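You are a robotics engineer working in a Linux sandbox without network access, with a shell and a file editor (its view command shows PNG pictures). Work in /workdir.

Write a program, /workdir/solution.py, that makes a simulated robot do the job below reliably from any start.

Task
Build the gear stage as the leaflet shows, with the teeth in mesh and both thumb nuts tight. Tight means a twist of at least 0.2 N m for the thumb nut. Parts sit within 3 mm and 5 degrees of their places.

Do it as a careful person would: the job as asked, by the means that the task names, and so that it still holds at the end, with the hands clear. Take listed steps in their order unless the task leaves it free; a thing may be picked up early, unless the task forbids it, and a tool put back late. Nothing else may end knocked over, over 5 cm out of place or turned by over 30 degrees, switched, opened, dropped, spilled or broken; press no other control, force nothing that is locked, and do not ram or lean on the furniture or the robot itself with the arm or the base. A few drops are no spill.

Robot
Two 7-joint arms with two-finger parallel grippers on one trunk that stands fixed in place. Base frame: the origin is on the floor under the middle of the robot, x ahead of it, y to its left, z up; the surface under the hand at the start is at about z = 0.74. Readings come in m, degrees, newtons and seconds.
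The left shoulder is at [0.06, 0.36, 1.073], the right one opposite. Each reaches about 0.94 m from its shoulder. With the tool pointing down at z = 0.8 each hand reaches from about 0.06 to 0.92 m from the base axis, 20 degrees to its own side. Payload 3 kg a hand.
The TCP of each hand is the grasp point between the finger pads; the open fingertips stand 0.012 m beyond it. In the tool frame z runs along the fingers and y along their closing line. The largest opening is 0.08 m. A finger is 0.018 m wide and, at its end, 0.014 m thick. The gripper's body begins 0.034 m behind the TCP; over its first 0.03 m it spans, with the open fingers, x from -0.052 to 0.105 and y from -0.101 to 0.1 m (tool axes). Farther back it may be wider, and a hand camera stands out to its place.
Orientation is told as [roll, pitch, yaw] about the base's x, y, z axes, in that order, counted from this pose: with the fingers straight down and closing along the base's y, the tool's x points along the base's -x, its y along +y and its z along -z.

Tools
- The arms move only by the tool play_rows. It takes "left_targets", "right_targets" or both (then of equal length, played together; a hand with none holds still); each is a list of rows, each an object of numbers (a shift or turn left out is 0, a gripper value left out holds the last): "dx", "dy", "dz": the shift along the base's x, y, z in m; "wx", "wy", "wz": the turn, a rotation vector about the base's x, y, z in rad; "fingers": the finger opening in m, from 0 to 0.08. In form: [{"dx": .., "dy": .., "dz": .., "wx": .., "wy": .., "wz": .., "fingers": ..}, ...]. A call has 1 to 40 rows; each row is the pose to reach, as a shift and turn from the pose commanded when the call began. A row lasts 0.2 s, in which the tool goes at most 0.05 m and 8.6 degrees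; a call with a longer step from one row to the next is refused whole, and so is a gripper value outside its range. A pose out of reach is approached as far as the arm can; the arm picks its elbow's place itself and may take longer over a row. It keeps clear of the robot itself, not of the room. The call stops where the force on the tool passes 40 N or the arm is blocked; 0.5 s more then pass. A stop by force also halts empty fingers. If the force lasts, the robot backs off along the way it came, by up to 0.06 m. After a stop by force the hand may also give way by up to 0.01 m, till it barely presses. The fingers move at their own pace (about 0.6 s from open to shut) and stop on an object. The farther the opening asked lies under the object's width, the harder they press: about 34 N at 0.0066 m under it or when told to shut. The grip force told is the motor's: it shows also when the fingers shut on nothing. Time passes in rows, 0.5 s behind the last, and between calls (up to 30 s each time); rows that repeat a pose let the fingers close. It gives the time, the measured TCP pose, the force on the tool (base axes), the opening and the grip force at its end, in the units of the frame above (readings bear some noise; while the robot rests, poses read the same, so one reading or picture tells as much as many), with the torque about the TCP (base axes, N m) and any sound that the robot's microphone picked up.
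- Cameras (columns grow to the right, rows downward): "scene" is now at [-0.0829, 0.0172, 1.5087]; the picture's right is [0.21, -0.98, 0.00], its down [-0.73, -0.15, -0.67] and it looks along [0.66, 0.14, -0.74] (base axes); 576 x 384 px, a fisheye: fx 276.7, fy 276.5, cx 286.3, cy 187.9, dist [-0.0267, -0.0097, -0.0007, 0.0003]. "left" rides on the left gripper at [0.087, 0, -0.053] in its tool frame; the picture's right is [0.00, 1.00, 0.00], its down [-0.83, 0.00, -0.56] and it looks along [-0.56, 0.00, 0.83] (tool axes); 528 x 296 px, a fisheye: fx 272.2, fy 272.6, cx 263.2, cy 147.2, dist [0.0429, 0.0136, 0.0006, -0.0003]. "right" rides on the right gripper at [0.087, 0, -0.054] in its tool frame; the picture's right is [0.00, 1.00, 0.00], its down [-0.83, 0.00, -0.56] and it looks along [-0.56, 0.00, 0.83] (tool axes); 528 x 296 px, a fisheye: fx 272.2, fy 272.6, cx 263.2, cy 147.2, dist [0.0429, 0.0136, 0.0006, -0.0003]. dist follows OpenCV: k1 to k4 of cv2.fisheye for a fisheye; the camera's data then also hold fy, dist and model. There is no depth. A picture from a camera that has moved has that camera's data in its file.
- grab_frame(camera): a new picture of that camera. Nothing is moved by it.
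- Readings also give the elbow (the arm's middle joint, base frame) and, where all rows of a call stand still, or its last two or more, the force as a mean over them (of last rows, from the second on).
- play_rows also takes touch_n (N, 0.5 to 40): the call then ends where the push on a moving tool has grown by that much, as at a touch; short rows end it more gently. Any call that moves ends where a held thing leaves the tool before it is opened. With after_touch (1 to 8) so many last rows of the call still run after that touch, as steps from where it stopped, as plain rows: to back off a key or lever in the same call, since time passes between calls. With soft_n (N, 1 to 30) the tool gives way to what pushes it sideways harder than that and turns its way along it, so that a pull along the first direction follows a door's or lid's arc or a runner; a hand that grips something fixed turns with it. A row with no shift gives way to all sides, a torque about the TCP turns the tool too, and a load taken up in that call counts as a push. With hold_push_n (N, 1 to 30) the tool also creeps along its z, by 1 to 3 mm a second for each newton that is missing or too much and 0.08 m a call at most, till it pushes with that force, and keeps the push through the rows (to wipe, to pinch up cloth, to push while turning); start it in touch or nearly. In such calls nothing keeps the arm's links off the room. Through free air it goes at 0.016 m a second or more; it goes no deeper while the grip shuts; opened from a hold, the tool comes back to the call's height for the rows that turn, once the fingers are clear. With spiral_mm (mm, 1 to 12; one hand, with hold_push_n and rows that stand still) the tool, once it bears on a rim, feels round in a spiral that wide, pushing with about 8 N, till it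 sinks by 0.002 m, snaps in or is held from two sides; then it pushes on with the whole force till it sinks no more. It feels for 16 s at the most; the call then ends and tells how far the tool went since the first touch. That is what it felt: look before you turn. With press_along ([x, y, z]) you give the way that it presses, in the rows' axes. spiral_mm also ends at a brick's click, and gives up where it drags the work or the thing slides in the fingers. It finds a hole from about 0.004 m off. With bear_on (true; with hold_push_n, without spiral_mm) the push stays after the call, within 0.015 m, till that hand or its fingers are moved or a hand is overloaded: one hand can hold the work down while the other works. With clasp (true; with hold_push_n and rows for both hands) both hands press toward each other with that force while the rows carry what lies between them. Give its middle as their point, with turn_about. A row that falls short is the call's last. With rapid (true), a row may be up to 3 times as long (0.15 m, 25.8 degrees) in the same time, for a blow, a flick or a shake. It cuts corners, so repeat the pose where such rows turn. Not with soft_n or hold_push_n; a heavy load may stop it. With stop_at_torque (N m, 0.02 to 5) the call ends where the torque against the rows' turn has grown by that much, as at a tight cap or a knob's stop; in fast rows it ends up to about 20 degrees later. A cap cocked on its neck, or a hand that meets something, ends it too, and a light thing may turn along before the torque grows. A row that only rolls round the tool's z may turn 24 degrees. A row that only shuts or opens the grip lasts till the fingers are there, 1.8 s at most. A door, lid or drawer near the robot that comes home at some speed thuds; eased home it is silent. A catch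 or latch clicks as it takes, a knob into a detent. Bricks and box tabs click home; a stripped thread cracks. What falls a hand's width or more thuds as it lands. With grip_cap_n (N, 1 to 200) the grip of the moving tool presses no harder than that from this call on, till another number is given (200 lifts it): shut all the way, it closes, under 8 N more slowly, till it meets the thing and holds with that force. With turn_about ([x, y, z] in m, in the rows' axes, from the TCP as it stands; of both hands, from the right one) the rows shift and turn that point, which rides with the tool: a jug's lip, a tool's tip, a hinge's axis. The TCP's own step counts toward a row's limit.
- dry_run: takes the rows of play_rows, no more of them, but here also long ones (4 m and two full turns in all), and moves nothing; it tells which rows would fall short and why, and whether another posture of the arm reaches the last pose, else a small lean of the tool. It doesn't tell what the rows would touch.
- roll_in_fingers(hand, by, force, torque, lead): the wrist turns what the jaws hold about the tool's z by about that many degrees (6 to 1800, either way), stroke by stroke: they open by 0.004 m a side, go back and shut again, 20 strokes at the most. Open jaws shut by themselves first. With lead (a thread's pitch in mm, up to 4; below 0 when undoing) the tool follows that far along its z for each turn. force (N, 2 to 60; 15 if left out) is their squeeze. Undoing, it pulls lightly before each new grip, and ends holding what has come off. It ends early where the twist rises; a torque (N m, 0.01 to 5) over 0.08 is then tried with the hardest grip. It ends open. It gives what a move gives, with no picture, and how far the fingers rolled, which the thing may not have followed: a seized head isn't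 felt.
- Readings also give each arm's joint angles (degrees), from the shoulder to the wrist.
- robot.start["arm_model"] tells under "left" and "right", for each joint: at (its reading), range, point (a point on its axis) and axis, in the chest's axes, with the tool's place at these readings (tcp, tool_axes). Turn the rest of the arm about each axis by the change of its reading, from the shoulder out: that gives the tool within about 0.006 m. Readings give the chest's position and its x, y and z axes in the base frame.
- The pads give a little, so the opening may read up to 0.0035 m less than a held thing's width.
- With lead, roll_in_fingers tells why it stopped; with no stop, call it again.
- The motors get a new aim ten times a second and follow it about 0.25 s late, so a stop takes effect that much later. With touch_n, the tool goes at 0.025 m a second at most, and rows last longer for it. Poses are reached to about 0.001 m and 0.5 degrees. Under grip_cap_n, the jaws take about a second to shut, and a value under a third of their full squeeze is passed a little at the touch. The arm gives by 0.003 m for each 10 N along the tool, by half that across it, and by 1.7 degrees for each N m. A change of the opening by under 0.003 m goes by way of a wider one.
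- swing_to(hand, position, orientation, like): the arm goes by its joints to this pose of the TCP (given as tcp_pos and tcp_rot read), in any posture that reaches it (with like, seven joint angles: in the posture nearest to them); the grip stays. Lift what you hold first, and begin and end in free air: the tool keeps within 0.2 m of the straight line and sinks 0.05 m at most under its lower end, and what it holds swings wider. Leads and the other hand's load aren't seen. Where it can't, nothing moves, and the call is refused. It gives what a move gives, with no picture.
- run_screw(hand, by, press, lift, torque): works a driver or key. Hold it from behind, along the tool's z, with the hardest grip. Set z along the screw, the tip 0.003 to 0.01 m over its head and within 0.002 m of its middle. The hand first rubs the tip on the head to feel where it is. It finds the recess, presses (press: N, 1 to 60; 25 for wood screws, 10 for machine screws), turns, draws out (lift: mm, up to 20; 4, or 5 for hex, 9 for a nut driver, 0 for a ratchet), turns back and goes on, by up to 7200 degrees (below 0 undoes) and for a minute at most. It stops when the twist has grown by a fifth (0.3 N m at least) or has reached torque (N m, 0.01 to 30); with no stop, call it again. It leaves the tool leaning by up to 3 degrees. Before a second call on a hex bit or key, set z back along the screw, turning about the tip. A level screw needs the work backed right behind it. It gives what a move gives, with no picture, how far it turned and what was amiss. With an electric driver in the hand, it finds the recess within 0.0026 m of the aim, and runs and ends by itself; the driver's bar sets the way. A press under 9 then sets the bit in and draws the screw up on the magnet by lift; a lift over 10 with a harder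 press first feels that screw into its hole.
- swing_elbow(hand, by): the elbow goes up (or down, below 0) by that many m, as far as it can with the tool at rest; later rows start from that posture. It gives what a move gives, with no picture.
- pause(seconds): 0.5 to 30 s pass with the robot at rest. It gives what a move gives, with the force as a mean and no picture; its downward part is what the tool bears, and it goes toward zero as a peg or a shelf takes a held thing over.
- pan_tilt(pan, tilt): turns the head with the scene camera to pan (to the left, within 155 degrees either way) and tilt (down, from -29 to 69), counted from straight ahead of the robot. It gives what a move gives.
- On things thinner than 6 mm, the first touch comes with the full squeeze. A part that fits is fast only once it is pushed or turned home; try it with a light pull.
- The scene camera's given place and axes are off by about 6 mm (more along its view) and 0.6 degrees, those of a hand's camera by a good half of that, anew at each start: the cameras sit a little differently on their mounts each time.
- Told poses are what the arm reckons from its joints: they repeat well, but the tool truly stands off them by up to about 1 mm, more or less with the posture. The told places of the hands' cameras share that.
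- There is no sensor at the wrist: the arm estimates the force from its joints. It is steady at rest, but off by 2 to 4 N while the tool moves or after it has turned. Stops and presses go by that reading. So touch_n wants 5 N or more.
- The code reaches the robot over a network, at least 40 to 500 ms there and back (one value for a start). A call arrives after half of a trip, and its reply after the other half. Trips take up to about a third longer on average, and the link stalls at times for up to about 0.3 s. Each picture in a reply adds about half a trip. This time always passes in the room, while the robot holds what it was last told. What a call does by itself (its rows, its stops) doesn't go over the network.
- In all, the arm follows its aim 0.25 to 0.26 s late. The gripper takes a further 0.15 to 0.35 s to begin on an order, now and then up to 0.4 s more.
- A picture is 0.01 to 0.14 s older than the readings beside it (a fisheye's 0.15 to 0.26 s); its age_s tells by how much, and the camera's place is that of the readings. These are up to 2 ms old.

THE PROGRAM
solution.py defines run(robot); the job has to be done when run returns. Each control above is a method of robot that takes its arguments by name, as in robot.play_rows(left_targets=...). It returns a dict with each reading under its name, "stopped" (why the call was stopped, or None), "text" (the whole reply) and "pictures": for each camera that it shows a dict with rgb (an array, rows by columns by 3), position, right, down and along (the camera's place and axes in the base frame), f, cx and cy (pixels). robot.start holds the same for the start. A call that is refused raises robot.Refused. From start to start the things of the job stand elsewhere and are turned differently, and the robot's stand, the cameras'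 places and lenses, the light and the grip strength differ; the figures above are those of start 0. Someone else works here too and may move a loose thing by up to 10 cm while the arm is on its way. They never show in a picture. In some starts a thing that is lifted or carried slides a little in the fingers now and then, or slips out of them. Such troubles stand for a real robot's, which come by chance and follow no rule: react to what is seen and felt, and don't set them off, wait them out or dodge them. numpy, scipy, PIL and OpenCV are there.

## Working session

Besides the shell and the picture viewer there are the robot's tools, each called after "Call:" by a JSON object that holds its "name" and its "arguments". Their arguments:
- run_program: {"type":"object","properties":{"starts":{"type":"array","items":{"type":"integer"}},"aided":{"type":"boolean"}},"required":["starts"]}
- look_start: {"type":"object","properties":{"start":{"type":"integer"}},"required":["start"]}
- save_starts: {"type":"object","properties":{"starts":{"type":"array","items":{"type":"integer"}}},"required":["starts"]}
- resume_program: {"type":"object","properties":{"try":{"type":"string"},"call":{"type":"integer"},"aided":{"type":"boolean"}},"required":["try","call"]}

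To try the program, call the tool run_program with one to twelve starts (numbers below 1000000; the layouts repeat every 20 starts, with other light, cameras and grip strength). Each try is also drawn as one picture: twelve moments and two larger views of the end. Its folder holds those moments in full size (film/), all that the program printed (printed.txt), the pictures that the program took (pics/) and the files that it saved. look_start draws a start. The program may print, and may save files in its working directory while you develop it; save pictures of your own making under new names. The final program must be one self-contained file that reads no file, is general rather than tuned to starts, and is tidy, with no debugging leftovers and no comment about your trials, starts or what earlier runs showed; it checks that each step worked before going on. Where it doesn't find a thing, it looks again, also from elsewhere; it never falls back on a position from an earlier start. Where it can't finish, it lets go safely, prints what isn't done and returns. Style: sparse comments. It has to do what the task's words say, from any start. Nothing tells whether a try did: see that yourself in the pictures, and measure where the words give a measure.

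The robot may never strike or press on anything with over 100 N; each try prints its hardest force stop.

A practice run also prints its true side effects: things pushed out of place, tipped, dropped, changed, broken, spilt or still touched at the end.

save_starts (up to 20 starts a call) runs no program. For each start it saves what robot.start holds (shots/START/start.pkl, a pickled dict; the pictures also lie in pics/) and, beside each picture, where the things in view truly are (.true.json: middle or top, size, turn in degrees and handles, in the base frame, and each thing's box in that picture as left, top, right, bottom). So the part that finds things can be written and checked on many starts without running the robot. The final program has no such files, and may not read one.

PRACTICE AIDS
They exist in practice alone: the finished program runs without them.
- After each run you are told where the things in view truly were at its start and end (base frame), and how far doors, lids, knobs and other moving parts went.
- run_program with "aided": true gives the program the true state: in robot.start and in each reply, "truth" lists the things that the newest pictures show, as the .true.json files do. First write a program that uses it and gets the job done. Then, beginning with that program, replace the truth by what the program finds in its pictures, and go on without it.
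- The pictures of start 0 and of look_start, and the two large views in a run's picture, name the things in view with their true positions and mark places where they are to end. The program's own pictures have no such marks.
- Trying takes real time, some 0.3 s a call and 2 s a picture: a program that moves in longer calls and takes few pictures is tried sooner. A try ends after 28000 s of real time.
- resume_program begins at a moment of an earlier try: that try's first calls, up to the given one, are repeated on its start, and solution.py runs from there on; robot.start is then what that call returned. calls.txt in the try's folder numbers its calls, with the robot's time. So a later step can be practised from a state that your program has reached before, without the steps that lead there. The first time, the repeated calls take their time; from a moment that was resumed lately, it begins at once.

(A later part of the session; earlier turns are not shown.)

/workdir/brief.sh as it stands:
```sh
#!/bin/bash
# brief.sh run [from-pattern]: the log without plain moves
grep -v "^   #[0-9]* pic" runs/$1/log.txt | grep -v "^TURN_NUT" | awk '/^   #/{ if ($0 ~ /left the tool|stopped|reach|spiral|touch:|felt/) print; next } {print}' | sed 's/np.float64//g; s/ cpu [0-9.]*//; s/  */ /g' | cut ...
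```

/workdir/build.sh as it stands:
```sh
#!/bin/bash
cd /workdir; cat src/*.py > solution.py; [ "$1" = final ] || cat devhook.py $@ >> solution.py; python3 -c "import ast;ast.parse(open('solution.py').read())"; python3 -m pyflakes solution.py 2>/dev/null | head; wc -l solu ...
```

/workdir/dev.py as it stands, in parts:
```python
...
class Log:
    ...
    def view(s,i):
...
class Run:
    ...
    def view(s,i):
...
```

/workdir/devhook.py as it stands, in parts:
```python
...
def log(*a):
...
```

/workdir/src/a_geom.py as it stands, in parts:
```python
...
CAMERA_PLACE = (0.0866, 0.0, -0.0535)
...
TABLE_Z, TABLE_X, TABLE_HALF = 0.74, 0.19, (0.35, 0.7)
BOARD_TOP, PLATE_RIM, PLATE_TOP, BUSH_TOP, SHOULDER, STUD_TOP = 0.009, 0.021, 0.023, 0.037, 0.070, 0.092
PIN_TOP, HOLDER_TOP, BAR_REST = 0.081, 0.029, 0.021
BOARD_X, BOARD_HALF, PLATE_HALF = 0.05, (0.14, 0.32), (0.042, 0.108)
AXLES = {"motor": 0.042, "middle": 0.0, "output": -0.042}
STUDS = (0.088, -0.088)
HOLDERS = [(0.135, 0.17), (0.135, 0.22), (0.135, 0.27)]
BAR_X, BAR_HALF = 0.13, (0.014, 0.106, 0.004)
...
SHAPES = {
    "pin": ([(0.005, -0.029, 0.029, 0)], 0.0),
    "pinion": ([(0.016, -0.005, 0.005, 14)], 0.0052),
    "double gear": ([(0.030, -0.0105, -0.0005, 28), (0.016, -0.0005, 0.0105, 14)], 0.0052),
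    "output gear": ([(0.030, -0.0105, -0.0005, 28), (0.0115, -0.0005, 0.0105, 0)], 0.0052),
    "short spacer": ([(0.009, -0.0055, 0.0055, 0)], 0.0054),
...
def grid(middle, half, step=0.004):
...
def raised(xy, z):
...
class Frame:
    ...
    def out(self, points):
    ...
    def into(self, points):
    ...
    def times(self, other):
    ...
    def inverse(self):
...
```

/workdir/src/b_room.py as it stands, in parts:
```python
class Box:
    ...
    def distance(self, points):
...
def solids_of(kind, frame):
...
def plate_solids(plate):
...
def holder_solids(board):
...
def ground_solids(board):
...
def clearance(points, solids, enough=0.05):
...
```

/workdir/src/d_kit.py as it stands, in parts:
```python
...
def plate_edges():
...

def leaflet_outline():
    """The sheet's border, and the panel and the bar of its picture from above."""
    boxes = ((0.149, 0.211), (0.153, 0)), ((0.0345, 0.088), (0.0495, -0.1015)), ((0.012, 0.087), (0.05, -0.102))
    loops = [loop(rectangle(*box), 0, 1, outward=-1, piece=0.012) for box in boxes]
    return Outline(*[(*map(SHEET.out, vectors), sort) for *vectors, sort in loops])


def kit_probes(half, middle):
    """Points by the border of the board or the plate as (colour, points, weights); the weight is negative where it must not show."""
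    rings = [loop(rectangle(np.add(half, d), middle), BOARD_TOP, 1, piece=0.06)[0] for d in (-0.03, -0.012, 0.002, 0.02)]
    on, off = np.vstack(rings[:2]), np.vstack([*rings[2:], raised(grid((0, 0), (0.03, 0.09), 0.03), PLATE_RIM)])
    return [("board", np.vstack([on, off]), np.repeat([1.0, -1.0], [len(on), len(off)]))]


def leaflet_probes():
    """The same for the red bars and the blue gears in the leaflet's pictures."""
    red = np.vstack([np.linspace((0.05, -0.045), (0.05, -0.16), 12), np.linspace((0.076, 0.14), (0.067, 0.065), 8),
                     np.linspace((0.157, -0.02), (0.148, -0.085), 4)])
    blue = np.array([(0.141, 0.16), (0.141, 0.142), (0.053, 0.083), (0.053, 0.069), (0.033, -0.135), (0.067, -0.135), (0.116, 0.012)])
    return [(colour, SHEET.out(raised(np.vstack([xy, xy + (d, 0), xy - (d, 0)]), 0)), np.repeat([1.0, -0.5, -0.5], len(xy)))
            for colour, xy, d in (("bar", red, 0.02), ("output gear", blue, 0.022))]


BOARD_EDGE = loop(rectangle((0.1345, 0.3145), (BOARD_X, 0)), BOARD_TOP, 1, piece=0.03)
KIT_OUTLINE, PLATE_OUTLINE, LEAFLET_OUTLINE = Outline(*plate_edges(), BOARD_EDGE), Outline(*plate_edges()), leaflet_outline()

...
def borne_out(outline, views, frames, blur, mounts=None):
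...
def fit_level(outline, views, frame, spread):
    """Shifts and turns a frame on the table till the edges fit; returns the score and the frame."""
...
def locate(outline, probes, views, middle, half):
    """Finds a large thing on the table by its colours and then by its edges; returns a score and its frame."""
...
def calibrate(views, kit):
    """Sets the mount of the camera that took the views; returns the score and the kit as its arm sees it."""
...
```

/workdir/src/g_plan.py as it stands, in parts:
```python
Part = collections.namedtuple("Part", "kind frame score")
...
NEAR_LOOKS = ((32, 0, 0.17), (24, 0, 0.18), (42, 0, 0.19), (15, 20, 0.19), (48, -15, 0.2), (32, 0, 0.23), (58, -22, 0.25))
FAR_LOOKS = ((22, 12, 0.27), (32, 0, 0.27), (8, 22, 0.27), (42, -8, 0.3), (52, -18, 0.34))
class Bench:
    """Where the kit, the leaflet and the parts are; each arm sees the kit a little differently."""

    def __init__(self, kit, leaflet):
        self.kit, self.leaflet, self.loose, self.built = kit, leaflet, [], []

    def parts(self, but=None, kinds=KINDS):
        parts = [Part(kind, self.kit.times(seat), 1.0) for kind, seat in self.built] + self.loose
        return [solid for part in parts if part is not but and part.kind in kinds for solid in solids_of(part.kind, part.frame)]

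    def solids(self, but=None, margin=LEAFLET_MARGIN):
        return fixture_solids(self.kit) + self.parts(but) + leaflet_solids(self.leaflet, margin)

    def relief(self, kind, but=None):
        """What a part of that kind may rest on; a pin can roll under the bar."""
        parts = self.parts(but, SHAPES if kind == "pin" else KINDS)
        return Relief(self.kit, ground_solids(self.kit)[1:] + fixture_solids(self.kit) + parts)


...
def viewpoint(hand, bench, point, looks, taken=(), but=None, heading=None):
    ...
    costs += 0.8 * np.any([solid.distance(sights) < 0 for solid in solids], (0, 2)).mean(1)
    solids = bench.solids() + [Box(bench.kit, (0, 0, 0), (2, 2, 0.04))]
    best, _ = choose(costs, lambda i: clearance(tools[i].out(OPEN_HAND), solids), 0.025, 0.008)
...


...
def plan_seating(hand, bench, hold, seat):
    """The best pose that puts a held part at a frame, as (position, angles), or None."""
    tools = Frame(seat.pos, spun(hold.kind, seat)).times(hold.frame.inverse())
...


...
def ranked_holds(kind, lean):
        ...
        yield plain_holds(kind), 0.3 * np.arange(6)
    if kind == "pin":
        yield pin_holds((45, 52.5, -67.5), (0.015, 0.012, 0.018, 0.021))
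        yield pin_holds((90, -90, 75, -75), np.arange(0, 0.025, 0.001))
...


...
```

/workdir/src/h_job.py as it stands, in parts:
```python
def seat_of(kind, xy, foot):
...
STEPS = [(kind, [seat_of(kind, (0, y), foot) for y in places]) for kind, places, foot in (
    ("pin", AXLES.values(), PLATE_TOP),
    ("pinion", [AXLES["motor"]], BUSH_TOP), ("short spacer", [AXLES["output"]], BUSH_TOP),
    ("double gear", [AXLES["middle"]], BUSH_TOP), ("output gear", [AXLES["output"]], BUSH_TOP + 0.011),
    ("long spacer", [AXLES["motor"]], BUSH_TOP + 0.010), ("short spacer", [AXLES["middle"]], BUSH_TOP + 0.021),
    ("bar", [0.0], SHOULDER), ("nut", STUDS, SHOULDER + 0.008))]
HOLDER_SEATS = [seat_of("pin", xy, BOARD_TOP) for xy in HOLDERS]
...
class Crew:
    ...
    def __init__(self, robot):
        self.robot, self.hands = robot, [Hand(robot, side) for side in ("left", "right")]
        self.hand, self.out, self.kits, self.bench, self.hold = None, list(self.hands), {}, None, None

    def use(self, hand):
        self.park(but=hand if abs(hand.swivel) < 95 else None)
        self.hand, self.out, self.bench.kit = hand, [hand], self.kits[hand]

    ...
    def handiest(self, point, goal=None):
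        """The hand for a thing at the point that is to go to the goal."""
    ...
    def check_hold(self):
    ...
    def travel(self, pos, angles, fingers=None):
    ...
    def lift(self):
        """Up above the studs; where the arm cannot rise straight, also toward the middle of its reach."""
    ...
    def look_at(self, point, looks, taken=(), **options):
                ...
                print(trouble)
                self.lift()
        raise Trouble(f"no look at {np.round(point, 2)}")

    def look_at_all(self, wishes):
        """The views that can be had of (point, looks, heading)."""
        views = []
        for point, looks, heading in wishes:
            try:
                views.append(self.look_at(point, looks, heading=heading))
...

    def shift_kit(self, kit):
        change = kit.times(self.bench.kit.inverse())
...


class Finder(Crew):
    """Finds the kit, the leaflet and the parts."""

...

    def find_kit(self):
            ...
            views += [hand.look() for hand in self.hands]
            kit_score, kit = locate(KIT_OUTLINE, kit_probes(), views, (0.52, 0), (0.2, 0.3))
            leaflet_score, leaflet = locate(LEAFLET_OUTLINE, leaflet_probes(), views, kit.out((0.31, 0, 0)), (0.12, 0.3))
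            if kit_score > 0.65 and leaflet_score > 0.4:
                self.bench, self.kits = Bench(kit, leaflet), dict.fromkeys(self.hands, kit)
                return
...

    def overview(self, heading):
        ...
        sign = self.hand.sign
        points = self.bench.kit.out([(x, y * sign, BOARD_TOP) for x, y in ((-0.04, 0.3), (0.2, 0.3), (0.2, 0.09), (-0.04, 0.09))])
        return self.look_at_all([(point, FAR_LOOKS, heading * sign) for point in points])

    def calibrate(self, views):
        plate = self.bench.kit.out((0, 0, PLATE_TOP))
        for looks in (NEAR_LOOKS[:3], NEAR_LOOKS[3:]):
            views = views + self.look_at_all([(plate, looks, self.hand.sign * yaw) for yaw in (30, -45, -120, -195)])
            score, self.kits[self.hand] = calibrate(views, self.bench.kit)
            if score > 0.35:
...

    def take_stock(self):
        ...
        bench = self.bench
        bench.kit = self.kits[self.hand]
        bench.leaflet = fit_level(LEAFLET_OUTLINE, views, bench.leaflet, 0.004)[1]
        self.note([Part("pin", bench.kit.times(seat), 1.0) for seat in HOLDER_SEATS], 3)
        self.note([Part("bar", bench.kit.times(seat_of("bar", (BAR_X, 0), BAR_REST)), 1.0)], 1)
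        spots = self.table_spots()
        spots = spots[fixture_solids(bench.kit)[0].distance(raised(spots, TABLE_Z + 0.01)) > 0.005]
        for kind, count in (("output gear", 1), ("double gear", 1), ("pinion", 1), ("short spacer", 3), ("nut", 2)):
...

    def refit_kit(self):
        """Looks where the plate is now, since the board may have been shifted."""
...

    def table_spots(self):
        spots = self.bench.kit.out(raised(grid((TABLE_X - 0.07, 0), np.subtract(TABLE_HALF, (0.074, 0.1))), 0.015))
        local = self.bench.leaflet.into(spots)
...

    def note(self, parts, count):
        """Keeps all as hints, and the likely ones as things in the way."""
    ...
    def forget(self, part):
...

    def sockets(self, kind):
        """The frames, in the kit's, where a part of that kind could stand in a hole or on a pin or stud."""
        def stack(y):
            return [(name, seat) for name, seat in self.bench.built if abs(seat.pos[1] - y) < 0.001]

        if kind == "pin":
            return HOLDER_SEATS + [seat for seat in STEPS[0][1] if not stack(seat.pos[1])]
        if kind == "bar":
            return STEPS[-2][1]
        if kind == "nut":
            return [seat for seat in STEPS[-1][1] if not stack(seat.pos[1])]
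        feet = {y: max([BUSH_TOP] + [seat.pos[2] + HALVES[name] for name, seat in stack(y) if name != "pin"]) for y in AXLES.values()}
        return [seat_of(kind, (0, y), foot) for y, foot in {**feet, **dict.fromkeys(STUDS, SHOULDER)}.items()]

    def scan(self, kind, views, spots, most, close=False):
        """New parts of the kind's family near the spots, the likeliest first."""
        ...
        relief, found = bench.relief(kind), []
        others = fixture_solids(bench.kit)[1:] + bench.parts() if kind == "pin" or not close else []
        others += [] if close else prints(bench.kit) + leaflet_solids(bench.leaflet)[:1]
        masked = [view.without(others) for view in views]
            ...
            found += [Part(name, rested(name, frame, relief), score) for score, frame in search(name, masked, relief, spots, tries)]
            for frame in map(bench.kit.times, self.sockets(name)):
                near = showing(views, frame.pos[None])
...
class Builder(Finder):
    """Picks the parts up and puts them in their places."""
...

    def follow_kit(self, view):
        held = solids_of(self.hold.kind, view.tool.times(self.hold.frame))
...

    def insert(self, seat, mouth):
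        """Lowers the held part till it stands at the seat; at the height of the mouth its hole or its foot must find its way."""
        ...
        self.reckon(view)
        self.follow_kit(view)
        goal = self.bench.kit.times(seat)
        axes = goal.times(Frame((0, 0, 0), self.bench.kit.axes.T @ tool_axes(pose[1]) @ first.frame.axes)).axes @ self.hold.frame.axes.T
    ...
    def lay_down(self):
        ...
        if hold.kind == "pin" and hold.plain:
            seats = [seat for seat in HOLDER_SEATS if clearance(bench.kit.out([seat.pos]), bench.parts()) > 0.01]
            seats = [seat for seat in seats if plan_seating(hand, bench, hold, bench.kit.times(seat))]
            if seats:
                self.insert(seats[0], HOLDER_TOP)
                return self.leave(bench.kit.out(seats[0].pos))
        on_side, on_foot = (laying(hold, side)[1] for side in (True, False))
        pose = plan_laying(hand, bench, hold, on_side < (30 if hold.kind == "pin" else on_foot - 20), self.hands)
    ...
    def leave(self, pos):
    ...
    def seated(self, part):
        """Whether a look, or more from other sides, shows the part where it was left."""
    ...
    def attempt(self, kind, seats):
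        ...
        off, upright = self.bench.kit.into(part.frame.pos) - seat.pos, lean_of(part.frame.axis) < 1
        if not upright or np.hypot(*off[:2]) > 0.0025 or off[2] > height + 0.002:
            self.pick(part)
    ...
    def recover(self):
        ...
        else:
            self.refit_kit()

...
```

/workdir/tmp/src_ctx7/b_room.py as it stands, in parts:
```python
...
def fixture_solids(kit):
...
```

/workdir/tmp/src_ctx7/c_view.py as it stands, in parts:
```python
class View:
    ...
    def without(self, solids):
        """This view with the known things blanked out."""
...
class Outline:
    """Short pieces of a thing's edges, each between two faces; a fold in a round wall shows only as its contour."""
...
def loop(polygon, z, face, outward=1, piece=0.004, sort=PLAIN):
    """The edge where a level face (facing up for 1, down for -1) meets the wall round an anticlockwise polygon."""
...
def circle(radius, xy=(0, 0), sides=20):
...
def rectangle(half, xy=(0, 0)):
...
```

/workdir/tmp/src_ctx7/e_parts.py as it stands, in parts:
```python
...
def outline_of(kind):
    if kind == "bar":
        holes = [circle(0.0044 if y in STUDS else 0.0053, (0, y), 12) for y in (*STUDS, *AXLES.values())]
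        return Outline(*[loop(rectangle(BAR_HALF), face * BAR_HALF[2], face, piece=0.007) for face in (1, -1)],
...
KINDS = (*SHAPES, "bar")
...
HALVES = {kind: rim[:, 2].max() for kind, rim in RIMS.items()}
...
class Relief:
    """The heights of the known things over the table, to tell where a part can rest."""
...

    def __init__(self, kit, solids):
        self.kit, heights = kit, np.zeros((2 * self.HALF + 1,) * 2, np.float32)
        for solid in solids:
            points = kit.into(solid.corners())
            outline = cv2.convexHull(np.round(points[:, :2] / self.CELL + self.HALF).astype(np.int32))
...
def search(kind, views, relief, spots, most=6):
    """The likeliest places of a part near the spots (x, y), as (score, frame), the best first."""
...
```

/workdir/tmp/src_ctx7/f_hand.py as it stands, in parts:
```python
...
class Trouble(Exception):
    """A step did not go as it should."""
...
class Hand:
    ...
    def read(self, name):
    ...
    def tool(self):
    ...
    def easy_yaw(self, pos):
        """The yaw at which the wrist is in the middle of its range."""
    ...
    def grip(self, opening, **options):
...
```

```bash
cd /workdir && python3 - <<'E'
import re
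def sub(p,pairs):
    s=open(p).read()
    for a,b in pairs:
        assert a in s,(p,a)
        s=s.replace(a,b)
    open(p,'w').write(s)
sub('src/a_geom.py',[("HOLDERS = [","LABEL, LETTERING = (-0.0318, 0.0435), (-0.07, 0.26)\nHOLDERS = [")])
s=open('src/d_kit.py').read()
old2=s[s.index('def kit_probes'):s.index('def leaflet_probes')]
sub('src/d_kit.py',[(old2,'''def board_probes(half, middle, on, off):
    """Points that have the board's colour or not, as (colour, points, weights): on the plate, and so far out from a border."""
    on, off = ([loop(rectangle(np.add(half, d), middle), BOARD_TOP, 1, piece=0.06)[0] for d in steps] for steps in (on, off))
    on, off = np.vstack(on), np.vstack([*off, raised(grid((0, 0), (0.03, 0.09), 0.03), PLATE_RIM)])
    return [("board", np.vstack([on, off]), np.repeat([1.0, -1.0], [len(on), len(off)]))]


'''),("The same for the red","The like for the red"),
('def leaflet_outline','''def bar_edges(z):
    holes = [circle(0.0044 if y in STUDS else 0.0053, (0, y), 12) for y in (*STUDS, *AXLES.values())]
    edges = [loop(rectangle(BAR_HALF), z + face * BAR_HALF[2], face, piece=0.007) for face in (1, -1)]
    return edges + [loop(hole, z + face * BAR_HALF[2], face, outward=-1) for hole in holes for face in (1, -1)]


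def leaflet_outline'''),
("leaflet_outline()\n","""leaflet_outline()
BRIDGED_OUTLINE = Outline(*plate_edges(), *bar_edges(SHOULDER + BAR_HALF[2]))
KIT_PROBES = board_probes(BOARD_HALF, (BOARD_X, 0), (-0.03, -0.012), (0.002, 0.02))
PLATE_PROBES = board_probes(PLATE_HALF, (0, 0), (0.012, 0.022), (-0.004,))
""")])
s=open('src/e_parts.py').read()
sub('src/e_parts.py',[(s[s.index("        holes = [circle"):s.index('    if kind == "pin":\n        return Outline(contour')],"        return Outline(*bar_edges(0))\n"),
("def __init__(self, kit, solids):\n        self.kit, heights = kit,","def __init__(self, board, solids):\n        self.board, heights = board,"),("kit.into(solid","board.into(solid"),("self.kit.","self.board.")])
sub('src/g_plan.py',[('''    """Where the kit, the leaflet and the parts are; each arm sees the kit a little differently."""

    def __init__(self, kit, leaflet):
        self.kit, self.leaflet, self.loose, self.built = kit, leaflet, [], []
''','''    """Where the board, the plate that lies loose on it, the leaflet and the parts are."""

    def __init__(self, kit, leaflet):
        self.board, self.plate, self.leaflet, self.loose, self.built = kit, kit, leaflet, [], []

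    def fixtures(self):
        return plate_solids(self.plate) + holder_solids(self.board)

    def prints(self):
        return [Box(self.plate, (*LABEL, PLATE_RIM), (0.008, 0.02, 0)), Box(self.board, (*LETTERING, BOARD_TOP), (0.009, 0.047, 0))]
'''),("self.kit.times(seat)","self.plate.times(seat)"),("Relief(self.kit, ground_solids(self.kit)[1:] + fixture_solids(self.kit)","Relief(self.board, ground_solids(self.board)[1:] + self.fixtures()"),
("fixture_solids(self.kit)","self.fixtures()"),("bench.kit","bench.board"),
('''    solids, ground = bench.solids(), ground_solids(bench.board)
''','''    solids, ground = bench.solids(), ground_solids(bench.board)
    sights = np.linspace(tools.out([CAMERA_PLACE])[:, 0], seat.pos, 12)[:8]
    costs += 0.3 * np.any([solid.distance(sights) < 0.006 for solid in solids], (0, 1))
'''),('"""The best pose that puts a held part at a frame, as','"""The best pose that puts a held part at a frame in sight of the camera, as')])
s=open('src/h_job.py').read()
sub('src/h_job.py',[
("self.out, self.kits, self.bench","self.out, self.plates, self.bench"),
("self.bench.kit = hand, [hand], self.kits[hand]","self.bench.plate = hand, [hand], self.plates[hand]"),
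(s[s.index("    def shift_kit"):s.index("class Finder")],'''    def shift_plate(self, plate):
        """Each arm sees the plate a little differently; all follow its move."""
        change = plate.times(self.bench.plate.inverse())
        self.plates = {hand: change.times(old) for hand, old in self.plates.items()}
        self.bench.plate = plate


'''),
("kit_probes(), views, (0.52","KIT_PROBES, views, (0.52"),
("self.bench, self.kits = Bench","self.bench, self.plates = Bench"),
("points = self.bench.kit.out([(x, y * sign","points = self.bench.board.out([(x, y * sign"),
("        plate = self.bench.kit.out((0, 0, PLATE_TOP))\n","        middle = self.bench.plate.out((0, 0, PLATE_TOP))\n"),
("[(plate, looks, self.hand.sign","[(middle, looks, self.hand.sign"),
("score, self.kits[self.hand] = calibrate(views, self.bench.kit)","score, self.plates[self.hand] = calibrate(views, self.bench.plate)"),
("bench.kit = self.kits[self.hand]","bench.board = bench.plate = self.plates[self.hand]"),
('Part("pin", bench.kit.','Part("pin", bench.board.'),('Part("bar", bench.kit.','Part("bar", bench.board.'),
("fixture_solids(bench.kit)[0]","bench.fixtures()[0]"),
(s[s.index("    def refit_kit"):s.index("    def table_spots")],'''    def find_plate(self):
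        """Looks where the plate is now, first from afar and then from close by."""
        bench, views = self.bench, []
        bridged = any(kind == "bar" for kind, _ in bench.built)
        outline = BRIDGED_OUTLINE if bridged else PLATE_OUTLINE
        self.use(self.handiest(bench.plate.pos))
        for _ in range(2):
            views.append(self.look_at(bench.plate.out((0, 0, PLATE_TOP)), FAR_LOOKS, views))
        score, plate = locate(outline, PLATE_PROBES, views, bench.plate.pos, 0.12)
        if score > 0.5 and np.linalg.norm(plate.out((0, STUDS[0], 0)) - bench.plate.out((0, STUDS[0], 0))) > 0.005:
            self.shift_plate(plate)
        for _ in range(3):
            views.append(self.look_at(bench.plate.out((0, 0, PLATE_TOP)), NEAR_LOOKS, views[2:]))
        score, plate = fit_level(outline, [view.without(bench.parts(kinds=SHAPES)) for view in views[2:]], bench.plate, 0.003)
        if score > 0.3:
            self.shift_plate(plate)

'''),
("spots = self.bench.kit.out(raised(grid((TABLE_X","spots = self.bench.board.out(raised(grid((TABLE_X"),
(s[s.index("    def sockets"):s.index("    def scan")],'''    def sockets(self, kind):
        """The frames at which a part of that kind could stand in a hole or on a pin or stud."""
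        def stack(y):
            return [(name, seat) for name, seat in self.bench.built if abs(seat.pos[1] - y) < 0.001]

        if kind in ("pin", "bar", "nut"):
            seats = [seat for seat in dict(STEPS)[kind] if kind == "bar" or not stack(seat.pos[1])]
        else:
            feet = {y: max([BUSH_TOP] + [seat.pos[2] + HALVES[name] for name, seat in stack(y) if name != "pin"]) for y in AXLES.values()}
            seats = [seat_of(kind, (0, y), foot) for y, foot in {**feet, **dict.fromkeys(STUDS, SHOULDER)}.items()]
        return [*map(self.bench.plate.times, seats), *map(self.bench.board.times, HOLDER_SEATS if kind == "pin" else ())]

'''),
("fixture_solids(bench.kit)[1:]","bench.fixtures()[1:]"),("prints(bench.kit)","bench.prints()"),
("map(bench.kit.times, self.sockets(name))","self.sockets(name)"),
(s[s.index("    def follow_kit"):s.index("    def insert")],'''    def follow_plate(self, view):
        held = solids_of(self.hold.kind, view.tool.times(self.hold.frame))
        views, plate = [view.without(self.bench.parts() + held)], self.bench.plate
        score, fit = fit_level(PLATE_OUTLINE, views, plate, 0.003)
        if score > 0.4 and score > borne_out(PLATE_OUTLINE, views, plate[None], 0)[0] + 0.2:
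            self.shift_plate(fit)

'''),
("        self.follow_kit(view)\n","        if kind not in (\"bar\", \"nut\"):\n            self.follow_plate(view)\n"),
('''            seats = [seat for seat in HOLDER_SEATS if clearance(bench.kit.out([seat.pos]), bench.parts()) > 0.01]
            seats = [seat for seat in seats if plan_seating(hand, bench, hold, bench.kit.times(seat))]
            if seats:
                self.insert(seats[0], HOLDER_TOP)
                return self.leave(bench.kit.out(seats[0].pos))
''','''            for frame in map(bench.board.times, HOLDER_SEATS):
                if clearance(frame.pos[None], bench.parts()) > 0.01 and plan_seating(hand, bench, hold, frame):
                    self.insert(bench.plate.inverse().times(frame), HOLDER_TOP)
                    return self.leave(frame.pos)
'''),
("np.hypot(*off[:2]) > 0.0025 or off[2] > height","np.hypot(*off[:2]) > 0.006 or off[2] > height"),
("        self.lift()\n        if not self.seated(part):","""        self.lift()
        if kind == "nut":
            # The plate creeps under the twist.
            self.find_plate()
            self.forget(part)
            part = part._replace(frame=self.bench.plate.times(seat))
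            self.note([part], 1)
        if not self.seated(part):"""),
("self.refit_kit()","self.find_plate()"),("bench.kit","bench.plate"),
])
E
sed -i 's/\.kits\b/.plates/g; s/b\.kit\b/b.plate/g; s/bench\.kit\b/bench.plate/g' dev.py drops.py d_offset.py evalflip.py evalrefit.py evalfollow.py devhook.py; sed -i 's/follow_kit/follow_plate/g' d_offset.py devhook.py; sed -i "s/refit_kit/find_plate/; s/KIT_OUTLINE/PLATE_OUTLINE/g" devhook.py; ./build.sh
cat > evalrefit.py <<'E'
from dev import *
import re
def groups(run):
    L=open('runs/%s/log.txt'%run).read().split('\n'); pics=[]; n=0
    for l in L:
        m=re.search(r'pic (\d+) (\w+)',l)
        if m: pics.append(int(m.group(1)))
        if l.startswith('DONE'): n+=1
        if l.startswith('REFIT'): yield pics[-3:],n,l
for run in ('025_start79','024_start61','025_start81'):
    R=Run(run)
    for pics,n,l in list(groups(run))[:9]:
        V=[R.view(i) for i in pics]; side=V[-1].side; b=R.bench(side,n); out=[]
        for name,o in (('plate',PLATE_OUTLINE),('bridged',BRIDGED_OUTLINE))[:1+(n>9)]:
            t=time.time(); s,f=locate(o,PLATE_PROBES,V[:2],b.plate.pos,0.12); out.append('%s %.2f %s %.1f'%(name,s,np.round((f.pos-b.plate.pos)[:2]*1e3).astype(int),f.yaw))
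            b2=R.bench(side,n); b2.plate=f
            s,f=fit_level(o,[v.without(b2.parts(kinds=SHAPES if name=='bridged' else KINDS)) for v in V],f,0.003); out.append('%.2f %s %.1f'%(s,np.round((f.pos-b.plate.pos)[:2]*1e3,1),f.yaw))
        print(run[-2:],pics[0],side[0],*out,'%.1fs'%(time.time()-t),sep=' | ')
E
python3 evalrefit.py
```

```text
1836 solution.py
79 | 72 | r | plate 0.78 [-1  0] -0.7 | 0.51 [-1.   0.4] -1.0 | bridged 0.83 [0 1] -0.8 | 0.30 [-0.1  0.3] -1.3 | 0.8s
79 | 82 | r | plate 0.74 [ -1 -15] -3.5 | 0.46 [ -0.3 -14.7] -3.4 | bridged 0.80 [  0 -15] -3.0 | 0.37 [  0.2 -14.8] -3.2 | 0.8s
79 | 87 | r | plate 0.66 [ 24 -16] -3.3 | 0.14 [ 30.2 -17.2] -3.9 | bridged 0.86 [  0 -15] -3.4 | 0.49 [  0.1 -15.1] -3.6 | 0.8s
79 | 92 | l | plate 0.77 [  0 -15] -3.3 | 0.58 [ -0.6 -14.8] -3.4 | bridged 0.82 [ -1 -15] -3.3 | 0.48 [ -0.5 -14.6] -3.3 | 0.8s
79 | 97 | l | plate 0.74 [ -1 -16] -3.2 | 0.53 [ -1.  -16.3] -3.5 | bridged 0.83 [ -1 -14] -3.3 | 0.46 [ -1.  -16.3] -3.3 | 0.9s
79 | 108 | r | plate 0.79 [  2 -59] 6.6 | 0.44 [  1.4 -59.6] 6.8 | bridged 0.81 [  3 -60] 6.6 | 0.35 [  2.6 -59.5] 6.7 | 0.9s
79 | 117 | r | plate 0.84 [  2 -60] 7.0 | 0.58 [  2.1 -59.9] 6.8 | bridged 0.89 [  3 -60] 6.9 | 0.46 [  2.3 -59.9] 6.6 | 0.9s
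79 | 122 | r | plate 0.84 [  3 -59] 6.8 | 0.42 [  1.8 -59.4] 6.0 | bridged 0.93 [  3 -59] 6.6 | 0.47 [  2.6 -59.2] 6.6 | 0.9s
61 | 53 | r | plate 1.00 [ 1 -1] 0.1 | 0.50 [ 0.6 -0. ] -0.0 | 0.8s
61 | 85 | r | plate 0.80 [0 0] -0.2 | 0.53 [-0.4  0.3] -0.1 | bridged 0.89 [-2  0] -0.2 | 0.38 [-1.1  0.2] 0.1 | 0.9s
61 | 92 | r | plate 0.80 [0 0] -0.1 | 0.51 [-0.3  0.3] -0.0 | bridged 0.86 [-2  0] -0.0 | 0.42 [-1.5  0.7] 0.0 | 0.9s
61 | 97 | r | plate 0.92 [-1  1] -0.0 | 0.44 [-0.7 -0.3] -0.1 | bridged 0.98 [-1  1] -0.1 | 0.42 [-0.4  0.5] -0.2 | 0.9s
61 | 102 | r | plate 0.86 [-1  2] -0.0 | 0.41 [-0.4  0.8] -0.1 | bridged 0.94 [-1  1] -0.1 | 0.39 [-0.5  1.4] -0.1 | 0.9s
61 | 107 | r | plate 0.80 [-1  1] -0.2 | 0.52 [-0.7  0.6] -0.3 | bridged 0.87 [-2  1] -0.3 | 0.38 [-0.8  0.9] -0.1 | 0.8s
61 | 112 | r | plate 0.85 [0 1] 0.1 | 0.52 [-0.8  0.1] 0.3 | bridged 0.94 [-1  1] 0.0 | 0.39 [-1.2  0.5] 0.1 | 0.9s
61 | 117 | r | plate 0.77 [-1  0] 0.1 | 0.47 [-0.6  0.2] 0.2 | bridged 0.84 [-2  0] 0.0 | 0.41 [-1.   0.4] -0.2 | 0.8s
81 | 46 | r | plate 1.13 [0 0] -0.2 | 0.54 [-0.4  0.5] -0.2 | 0.7s
81 | 72 | r | plate 0.95 [0 0] -0.2 | 0.56 [-0.1  0.1] -0.2 | bridged 1.01 [0 1] -0.2 | 0.50 [0.1 0.1] -0.2 | 0.8s
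```

```bash
cd /workdir && python3 - <<'E'
s=open('src/h_job.py').read()
old=s[s.index("    def find_plate"):s.index("    def table_spots")]
s=s.replace(old,'''    def find_plate(self):
        """Looks where the plate is now, first from afar and then from close by."""
        def looks(kinds, count):
            views = []
            for _ in range(count):
                views.append(self.look_at(bench.plate.out((0, 0, PLATE_TOP)), kinds, views))
            return views

        self.use(self.handiest(self.bench.plate.pos))
        bench, known = self.bench, self.bench.plate
        outline = BRIDGED_OUTLINE if "bar" in dict(bench.built) else PLATE_OUTLINE
        score, plate = locate(outline, PLATE_PROBES, looks(FAR_LOOKS, 2), known.pos, 0.12)
        self.shift_plate(plate if score > 0.5 else known)
        score, plate = fit_level(PLATE_OUTLINE, [view.without(bench.parts()) for view in looks(NEAR_LOOKS, 3)], bench.plate, 0.003)
        self.shift_plate(plate if score > 0.3 else known)

''')
open('src/h_job.py','w').write(s)
E
./build.sh; cat drops.py | head -3 >/dev/null; cat > d_flip.py <<'E'

RNG = np.random.default_rng()
FLIP = {'pinion': 0.3, 'double gear': 0.4, 'output gear': 0.4, 'short spacer': 0.3, 'long spacer': 0.4, 'nut': 0.7, 'bar': 0.4}
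DROPPED = set()
_insert0 = Builder.insert
def insert0(s, seat, mouth):
    hand, hold = s.hand, s.hold; key = (hold.kind, len(s.bench.built))
    if key in DROPPED or RNG.random() > FLIP.get(hold.kind, 0):
        DROPPED.add(key); return _insert0(s, seat, mouth)
    DROPPED.add(key)
    goal = s.bench.plate.out(seat.pos); f = RNG.uniform(0.15, 0.95)
    pos = np.append((hand.pos + f * (goal - hand.pos))[:2], 0.87); pitch = 0 if hold.kind == 'bar' else RNG.choice([0, 30, 45])
    s.travel(pos, (0, pitch, hand.easy_yaw(pos)))
    hand.grip(hold.width + 0.015); hand.grip(0.0)
    log('DROP', hold.kind, 'pitch', pitch, 'at kit', s.bench.plate.into(pos)); print('(drop %s)' % hold.kind)
    s.check_hold(); raise Trouble('still held')
Builder.insert = insert0
E
./build.sh d_flip.py
```

```text
1835 solution.py
1852 solution.py
```

Call:
{"name": "run_program", "arguments": {"starts": [99,83,84,85,86,87], "aided": true}}

```text
start 99: the program ran to its end; ended at 835 s after 483 calls; force stops 0; side effects: none; picture: runs/026_start99/film.png
truly, at the start (base frame, m): axle pin middle [0.69, 0.04, 0.778], turned -90.0 degrees; axle pin middle [0.69, 0.09, 0.778], turned -90.0 degrees; axle pin middle [0.69, 0.14, 0.778], turned -90.0 degrees; brass pinion middle [0.476, -0.039, 0.754], turned -89.0 degrees; double gear middle [0.539, 0.197, 0.758], turned 37.0 degrees; output gear middle [0.652, -0.443, 0.759], turned 3.0 degrees; short spacer middle [0.765, -0.346, 0.745], turned -104.0 degrees; short spacer middle [0.657, -0.367, 0.754], turned -86.0 degrees; long spacer middle [0.468, 0.106, 0.76], turned -141.0 degrees; bridge bar middle [0.685, -0.13, 0.765], turned -90.0 degrees; thumb nut middle [0.633, -0.262, 0.757], turned 132.0 degrees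; thumb nut middle [0.432, -0.252, 0.748], turned 178.0 degrees; gear plate middle [0.555, -0.13, 0.79], turned -90.0 degrees; gear kit board middle [0.605, -0.13, 0.754], turned -90.0 degrees
truly, at the end (base frame, m): axle pin middle [0.555, -0.088, 0.792], turned -91.0 degrees; axle pin middle [0.555, -0.13, 0.792], turned -122.0 degrees; axle pin middle [0.554, -0.172, 0.792], turned -91.0 degrees; brass pinion middle [0.555, -0.087, 0.782], turned -76.0 degrees; double gear middle [0.554, -0.13, 0.787], turned 70.0 degrees; output gear middle [0.554, -0.172, 0.798], turned 47.0 degrees; short spacer middle [0.554, -0.13, 0.803], turned -65.0 degrees; short spacer middle [0.554, -0.172, 0.782], turned -85.0 degrees; long spacer middle [0.555, -0.087, 0.798], turned -158.0 degrees; bridge bar middle [0.555, -0.13, 0.814], turned -91.0 degrees; thumb nut middle [0.554, -0.218, 0.826], turned 110.0 degrees; thumb nut middle [0.556, -0.042, 0.826], turned -172.0 degrees
(drop output gear)
output gear: the output gear is not in the fingers
(drop short spacer)
short spacer: the short spacer is not in the fingers
bar: the bar is not in the fingers
(drop nut)
nut: the nut is not in the fingers
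The gear stage is built.
t 835 calls 483 pics 101 cpu 59 mem 598

start 83: the program ran to its end; ended at 685 s after 386 calls; force stops 0; side effects: none; picture: runs/026_start83/film.png
truly, at the start (base frame, m): axle pin middle [0.59, 0.04, 0.778], turned -90.0 degrees; axle pin middle [0.59, 0.09, 0.778], turned -90.0 degrees; axle pin middle [0.59, 0.14, 0.778], turned -90.0 degrees; brass pinion middle [0.538, -0.07, 0.754], turned 70.0 degrees; double gear middle [0.555, 0.214, 0.755], turned 137.0 degrees; output gear middle [0.575, -0.314, 0.759], turned 100.0 degrees; short spacer middle [0.635, -0.319, 0.754], turned -40.0 degrees; short spacer middle [0.397, -0.405, 0.754], turned 159.0 degrees; long spacer middle [0.366, -0.088, 0.76], turned -170.0 degrees; bridge bar middle [0.585, -0.13, 0.765], turned -90.0 degrees; thumb nut middle [0.332, -0.22, 0.748], turned 153.0 degrees; thumb nut middle [0.655, -0.119, 0.75], turned 172.0 degrees; gear plate middle [0.455, -0.13, 0.79], turned -90.0 degrees; gear kit board middle [0.505, -0.13, 0.754], turned -90.0 degrees; gear stage leaflet middle [0.799, -0.175, 0.873], turned -87.0 degrees
truly, at the end (base frame, m): axle pin middle [0.455, -0.088, 0.792], turned -91.0 degrees; axle pin middle [0.455, -0.13, 0.792], turned -118.0 degrees; axle pin middle [0.455, -0.173, 0.792], turned -83.0 degrees; brass pinion middle [0.455, -0.088, 0.782], turned 113.0 degrees; double gear middle [0.455, -0.13, 0.787], turned 145.0 degrees; output gear middle [0.455, -0.173, 0.798], turned 128.0 degrees; short spacer middle [0.455, -0.13, 0.803], turned -37.0 degrees; long spacer middle [0.455, -0.088, 0.798], turned -141.0 degrees; bridge bar middle [0.54, -0.14, 0.76], turned -102.0 degrees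; thumb nut middle [0.332, -0.22, 0.748], turned 153.0 degrees; thumb nut middle [0.655, -0.119, 0.75], turned 172.0 degrees
(drop double gear)
double gear: the double gear is not in the fingers
(drop bar)
bar: the bar is not in the fingers
bar: the right hand cannot grip it where it lies
bar: the left hand cannot grip it where it lies
bar: the right hand cannot grip it where it lies
bar: the left hand cannot grip it where it lies
bar: the right hand cannot grip it where it lies
bar: the left hand cannot grip it where it lies
bar: the right hand cannot grip it where it lies
bar: the left hand cannot grip it where it lies
bar: the right hand cannot grip it where it lies
Stopped: the bar would not go in its place. Not in place: bar, nut, nut.
t 685 calls 386 pics 123 cpu 67 mem 610

start 84: the program ran to its end; ended at 1172 s after 637 calls; force stops 0; side effects: none; picture: runs/026_start84/film.png
truly, at the start (base frame, m): axle pin middle [0.54, 0.09, 0.778], turned -90.0 degrees; axle pin middle [0.54, 0.14, 0.778], turned -90.0 degrees; axle pin middle [0.54, 0.19, 0.778], turned -90.0 degrees; brass pinion middle [0.432, -0.242, 0.754], turned -80.0 degrees; double gear middle [0.448, 0.25, 0.757], turned 164.0 degrees; output gear middle [0.48, -0.418, 0.756], turned -19.0 degrees; short spacer middle [0.285, -0.128, 0.745], turned 63.0 degrees; short spacer middle [0.492, -0.181, 0.754], turned 102.0 degrees; long spacer middle [0.627, 0.183, 0.751], turned 68.0 degrees; bridge bar middle [0.535, -0.08, 0.765], turned -90.0 degrees; thumb nut middle [0.327, -0.177, 0.757], turned -179.0 degrees; thumb nut middle [0.572, -0.22, 0.757], turned -7.0 degrees; gear stage leaflet middle [0.725, -0.203, 0.873], turned -88.0 degrees; gear kit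 board middle [0.455, -0.08, 0.754], turned -90.0 degrees; gear plate middle [0.405, -0.08, 0.79], turned -90.0 degrees
truly, at the end (base frame, m): axle pin middle [0.405, -0.038, 0.792], turned -92.0 degrees; axle pin middle [0.404, -0.08, 0.792], turned -122.0 degrees; axle pin middle [0.402, -0.123, 0.792], turned -87.0 degrees; brass pinion middle [0.405, -0.038, 0.782], turned -92.0 degrees; double gear middle [0.404, -0.08, 0.787], turned -168.0 degrees; output gear middle [0.402, -0.123, 0.798], turned 9.0 degrees; short spacer middle [0.404, -0.08, 0.803], turned 61.0 degrees; long spacer middle [0.405, -0.038, 0.798], turned 50.0 degrees; bridge bar middle [0.403, -0.081, 0.814], turned -92.0 degrees; thumb nut middle [0.407, 0.008, 0.826], turned 54.0 degrees; thumb nut middle [0.401, -0.168, 0.826], turned 96.0 degrees
pinion: the pinion is not in the fingers
(drop nut)
nut: the nut is not in the fingers
nut: the way was not free (out of reach)
(drop nut)
nut: the nut is not in the fingers
The gear stage is built.
t 1172 calls 637 pics 111 cpu 66 mem 608

start 85: the program ran to its end; ended at 731 s after 456 calls; force stops 0; side effects: none; picture: runs/026_start85/film.png
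truly, at the start (base frame, m): axle pin middle [0.54, 0.19, 0.778], turned -90.0 degrees; axle pin middle [0.54, 0.24, 0.778], turned -90.0 degrees; axle pin middle [0.54, 0.29, 0.778], turned -90.0 degrees; brass pinion middle [0.691, 0.282, 0.745], turned 111.0 degrees; double gear middle [0.42, 0.305, 0.759], turned -116.0 degrees; output gear middle [0.577, -0.291, 0.759], turned -151.0 degrees; short spacer middle [0.482, -0.127, 0.754], turned -135.0 degrees; short spacer middle [0.489, 0.158, 0.754], turned 113.0 degrees; long spacer middle [0.33, 0.31, 0.76], turned -99.0 degrees; bridge bar middle [0.535, 0.02, 0.765], turned -90.0 degrees; thumb nut middle [0.322, -0.189, 0.757], turned 77.0 degrees; thumb nut middle [0.568, -0.138, 0.757], turned 127.0 degrees; gear stage leaflet middle [0.758, 0.014, 0.873], turned -78.0 degrees; gear kit board middle [0.455, 0.02, 0.754], turned -90.0 degrees; gear plate middle [0.405, 0.02, 0.79], turned -90.0 degrees
truly, at the end (base frame, m): axle pin middle [0.405, 0.063, 0.792], turned -75.0 degrees; axle pin middle [0.404, 0.02, 0.792], turned -60.0 degrees; axle pin middle [0.404, -0.022, 0.792], turned -90.0 degrees; brass pinion middle [0.405, 0.063, 0.782], turned 167.0 degrees; double gear middle [0.405, 0.02, 0.787], turned -103.0 degrees; output gear middle [0.404, -0.022, 0.798], turned -136.0 degrees; long spacer middle [0.405, 0.062, 0.798], turned -70.0 degrees; bridge bar middle [0.404, 0.02, 0.814], turned -91.0 degrees; thumb nut middle [0.405, 0.108, 0.826], turned 38.0 degrees; thumb nut middle [0.403, -0.068, 0.826], turned -178.0 degrees
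(drop nut)
nut: the nut is not in the fingers
The gear stage is built.
t 731 calls 456 pics 83 cpu 49 mem 600

start 86: the program ran to its end; ended at 1212 s after 586 calls; force stops 0; side effects: none; picture: runs/026_start86/film.png
truly, at the start (base frame, m): axle pin middle [0.59, 0.04, 0.778], turned -90.0 degrees; axle pin middle [0.59, 0.09, 0.778], turned -90.0 degrees; axle pin middle [0.59, 0.14, 0.778], turned -90.0 degrees; brass pinion middle [0.42, 0.193, 0.753], turned 136.0 degrees; double gear middle [0.669, 0.169, 0.755], turned -41.0 degrees; output gear middle [0.478, -0.364, 0.759], turned -46.0 degrees; short spacer middle [0.386, -0.063, 0.754], turned 54.0 degrees; short spacer middle [0.539, -0.234, 0.754], turned 158.0 degrees; long spacer middle [0.674, -0.028, 0.748], turned -91.0 degrees; bridge bar middle [0.585, -0.13, 0.765], turned -90.0 degrees; thumb nut middle [0.637, -0.35, 0.757], turned -7.0 degrees; thumb nut middle [0.354, -0.267, 0.75], turned 46.0 degrees; gear plate middle [0.455, -0.13, 0.79], turned -90.0 degrees; gear kit board middle [0.505, -0.13, 0.754], turned -90.0 degrees; gear stage leaflet middle [0.821, -0.133, 0.873], turned -83.0 degrees
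truly, at the end (base frame, m): axle pin middle [0.455, -0.088, 0.792], turned -91.0 degrees; axle pin middle [0.454, -0.131, 0.792], turned -123.0 degrees; axle pin middle [0.453, -0.173, 0.792], turned 179.0 degrees; brass pinion middle [0.455, -0.088, 0.782], turned 158.0 degrees; double gear middle [0.454, -0.131, 0.787], turned 171.0 degrees; output gear middle [0.453, -0.173, 0.798], turned -17.0 degrees; long spacer middle [0.455, -0.088, 0.798], turned -17.0 degrees; bridge bar middle [0.455, -0.13, 0.814], turned -91.0 degrees; thumb nut middle [0.452, -0.219, 0.826], turned -29.0 degrees; thumb nut middle [0.456, -0.043, 0.826], turned 23.0 degrees
short spacer: the short spacer is not in the fingers
(drop double gear)
double gear: the double gear is not in the fingers
long spacer: the fingers met something on their way down
(drop long spacer)
long spacer: the long spacer is not in the fingers
(drop short spacer)
short spacer: the short spacer is not in the fingers
The gear stage is built.
t 1211 calls 586 pics 114 cpu 66 mem 609

start 87: the program ran to its end; ended at 764 s after 452 calls; force stops 0; side effects: none; picture: runs/026_start87/film.png
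truly, at the start (base frame, m): axle pin middle [0.59, 0.19, 0.778], turned -90.0 degrees; axle pin middle [0.59, 0.24, 0.778], turned -90.0 degrees; axle pin middle [0.59, 0.29, 0.778], turned -90.0 degrees; brass pinion middle [0.632, 0.146, 0.754], turned -170.0 degrees; double gear middle [0.445, 0.228, 0.759], turned -56.0 degrees; output gear middle [0.404, -0.245, 0.759], turned -144.0 degrees; short spacer middle [0.523, -0.051, 0.754], turned -176.0 degrees; short spacer middle [0.545, 0.18, 0.754], turned 55.0 degrees; long spacer middle [0.566, 0.352, 0.751], turned 140.0 degrees; bridge bar middle [0.585, 0.02, 0.765], turned -90.0 degrees; thumb nut middle [0.59, -0.308, 0.752], turned 66.0 degrees; thumb nut middle [0.328, -0.12, 0.748], turned -114.0 degrees; gear stage leaflet middle [0.798, -0.051, 0.873], turned -85.0 degrees; gear kit board middle [0.505, 0.02, 0.754], turned -90.0 degrees; gear plate middle [0.455, 0.02, 0.79], turned -90.0 degrees
truly, at the end (base frame, m): axle pin middle [0.455, 0.062, 0.792], turned -76.0 degrees; axle pin middle [0.455, 0.02, 0.792], turned -2.0 degrees; axle pin middle [0.455, -0.022, 0.792], turned -91.0 degrees; brass pinion middle [0.455, 0.062, 0.782], turned 150.0 degrees; double gear middle [0.455, 0.019, 0.787], turned -45.0 degrees; output gear middle [0.455, -0.022, 0.798], turned -176.0 degrees; short spacer middle [0.455, 0.019, 0.803], turned -161.0 degrees; long spacer middle [0.455, 0.062, 0.798], turned -157.0 degrees; bridge bar middle [0.569, 0.02, 0.765], turned -85.0 degrees; thumb nut middle [0.59, -0.308, 0.752], turned 66.0 degrees; thumb nut middle [0.328, -0.12, 0.748], turned -114.0 degrees
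pin: the pin is not in the fingers
pinion: the pinion is not in the fingers
short spacer: the short spacer is not in the fingers
(drop long spacer)
long spacer: the long spacer is not in the fingers
bar: the bar is not in the fingers
bar: the left hand cannot grip it where it lies
bar: the bar is not in the fingers
bar: the right hand cannot grip it where it lies
bar: the right hand cannot grip it where it lies
bar: the bar is not in the fingers
bar: the left hand cannot grip it where it lies
bar: the left hand cannot grip it where it lies
bar: the right hand cannot grip it where it lies
bar: the right hand cannot grip it where it lies
Stopped: the bar would not go in its place. Not in place: bar, nut, nut.
t 764 calls 452 pics 145 cpu 80 mem 612
```

```bash
cd /workdir && for r in 87 83; do ./brief.sh 026_start$r 170 | awk '/ATTEMPT bar/{p=1} p{print}' | grep -v "^SCAN\|^LOCATE\|^FIND_PL" | head -32; echo; done
```

```text
ATTEMPT bar t 499.8
 bar 0.64 [0.5847 0.0197 0.765 ] lean 0 err [-0.3 -0.3 -0. ] tilt 0
FIT_STANDING bar 1 0.6681 [-0.0024 0.1003 -0.7846] err [-0.3 -0.2 -0.8] tilt 0
CHOOSE_GRASP left bar 0.1433 True [0. 0. 0.006] 0.042 [0.5847 0.0197 0.771 ] [ 0. 0. -90.2665]
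 #313 t517 l [0.4551, 0.0189, 0.8644] [0.3, -0.4, -90.2] 0.0 [0.4, 1.0, 0.0] q3 -27.3 ez 1.353 stopped in row 5 (left hand): the held thing left the tool; the commanded p
TROUBLE bar the bar is not in the fingers
FIT_STANDING bar 2 -0.1581 [ 0.2448 -0.1679 1.2399] err [-106.3 -0.8 50.2] tilt 0
 bar 0.58 [0.563 0.0203 0.765 ] lean 0 err [ 1. 0.3 -0. ] tilt 0 
 bar 0.35 [0.5633 0.1079 0.765 ] lean 0 err [ 1.3 87.9 -0. ] tilt 0
ATTEMPT bar t 523.8
 bar 0.36 [0.562 0.018 0.7652] lean 2 err [-0. -2. 0.2] tilt 0
FIT_STANDING bar 1 0.4508 [ 0.4716 -0.2145 -0.214 ] err [ 0.4 -2.2 -0. ] tilt 0
CHOOSE_GRASP left bar None
TROUBLE bar the left hand cannot grip it where it lies
ATTEMPT bar t 545.7
 bar 0.26 [0.5558 0.0185 0.7723] lean 2 err [-6.2 -1.5 7.3] tilt 0
 bar 0.27 [0.5631 0.0139 0.773 ] lean 0 err [ 1.1 -6.1 8. ] tilt 0
 bar 0.33 [0.5698 0.0145 0.775 ] lean 5 err [ 7.8 -5.5 10. ] tilt 0
FIT_STANDING bar 1 0.4986 [ 0.2102 0.787 -5.5732] err [ 8. -4.7 4.5] tilt 0
CHOOSE_GRASP right bar 0.9969 True [0. 0. 0.0095] 0.042 [0.569 0.0147 0.7845] [-4.582 1.0497 90.1554]
TROUBLE bar the bar is not in the fingers
ATTEMPT bar t 582.1
 bar 0.19 [0.5635 0.011 0.7721] lean 4 err [ 1.5 -9. 7.1] tilt 0
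 bar 0.26 [0.567 0.0187 0.7706] lean 5 err [ 5. -1.3 5.6] tilt 0
 bar 0.52 [0.5638 0.0205 0.7654] lean 1 err [1.8 0.5 0.4] tilt 0
FIT_STANDING bar 1 0.6232 [-0.096 -0.2648 -0.1248] err [1.7 0.2 0.3] tilt 0
CHOOSE_GRASP right bar None
TROUBLE bar the right hand cannot grip it where it lies
ATTEMPT bar t 611.8
 bar 0.35 [0.5628 0.0209 0.765 ] lean 1 err [0.8 0.9 0. ] tilt 0
FIT_STANDING bar 1 0.4845 [-0.1729 -2.5645 -0.1576] err [ 0.7 -1.6 -0.1] tilt 0
CHOOSE_GRASP right bar None

ATTEMPT bar t 364.4
 bar 0.55 [ 0.5856 -0.1301 0.7646] lean 2 err [ 0.6 -0.1 -0.4] tilt 0
FIT_STANDING bar 1 0.5979 [-0.224 -0.4535 0.1697] err [ 0.4 -0.5 -0.2] tilt 0
CHOOSE_GRASP right bar 0.0895 True [0. 0. 0.006] 0.042 [ 0.5854 -0.1301 0.7706] [-1.7715 -0.259 89.5966]
DROP bar pitch 0 at kit [ 0.0609 -0.0005 0.13 ]
TROUBLE bar the bar is not in the fingers
FIT_STANDING bar 2 -0.1904 [-0.1043 -0.3326 1.9736] err [-85.1 9. 56. ] tilt 176
 bar 0.67 [ 0.5407 -0.1406 0.7597] lean 4 err [ 0.7 -0.6 -0.3] tilt 176 
 bar 0.41 [ 0.5218 -0.2264 0.753 ] lean 0 err [-18.2 -86.4 -7. ] tilt 176
ATTEMPT bar t 391.5
 bar 0.52 [ 0.5408 -0.1391 0.7609] lean 4 err [0.8 0.9 0.9] tilt 176
FIT_STANDING bar 1 0.587 [ 0.2314 -0.0458 -0.9883] err [ 1. 0.8 -0. ] tilt 176
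CHOOSE_GRASP right bar None
TROUBLE bar the right hand cannot grip it where it lies
ATTEMPT bar t 425.9
 bar 0.43 [ 0.5409 -0.1396 0.7623] lean 1 err [0.9 0.4 2.3] tilt 176
FIT_STANDING bar 1 0.5928 [-1.3283 0.3905 -2.6089] err [-0.5 0.8 -0.3] tilt 176
CHOOSE_GRASP left bar None
TROUBLE bar the left hand cannot grip it where it lies
ATTEMPT bar t 448.2
 bar 0.48 [ 0.5402 -0.14 0.7599] lean 4 err [ 0.2 -0. -0.1] tilt 176
FIT_STANDING bar 1 0.6045 [0.3636 0.4153 0.311 ] err [0.6 0.4 0.2] tilt 176
CHOOSE_GRASP right bar None
TROUBLE bar the right hand cannot grip it where it lies
ATTEMPT bar t 492.7
 bar 0.46 [ 0.5426 -0.1397 0.7621] lean 1 err [2.6 0.3 2.1] tilt 176
FIT_STANDING bar 1 0.639 [ 0.0404 0.031 -0.0477] err [2.7 0.3 2. ] tilt 176
CHOOSE_GRASP left bar None
TROUBLE bar the left hand cannot grip it where it lies
ATTEMPT bar t 514.0
 bar 0.38 [ 0.539 -0.1392 0.765 ] lean 0 err [-1. 0.8 5. ] tilt 176
FIT_STANDING bar 1 0.4393 [ 0.7978 -0.1787 -9.04 ] err [-0.2 0.6 -4. ] tilt 176
```

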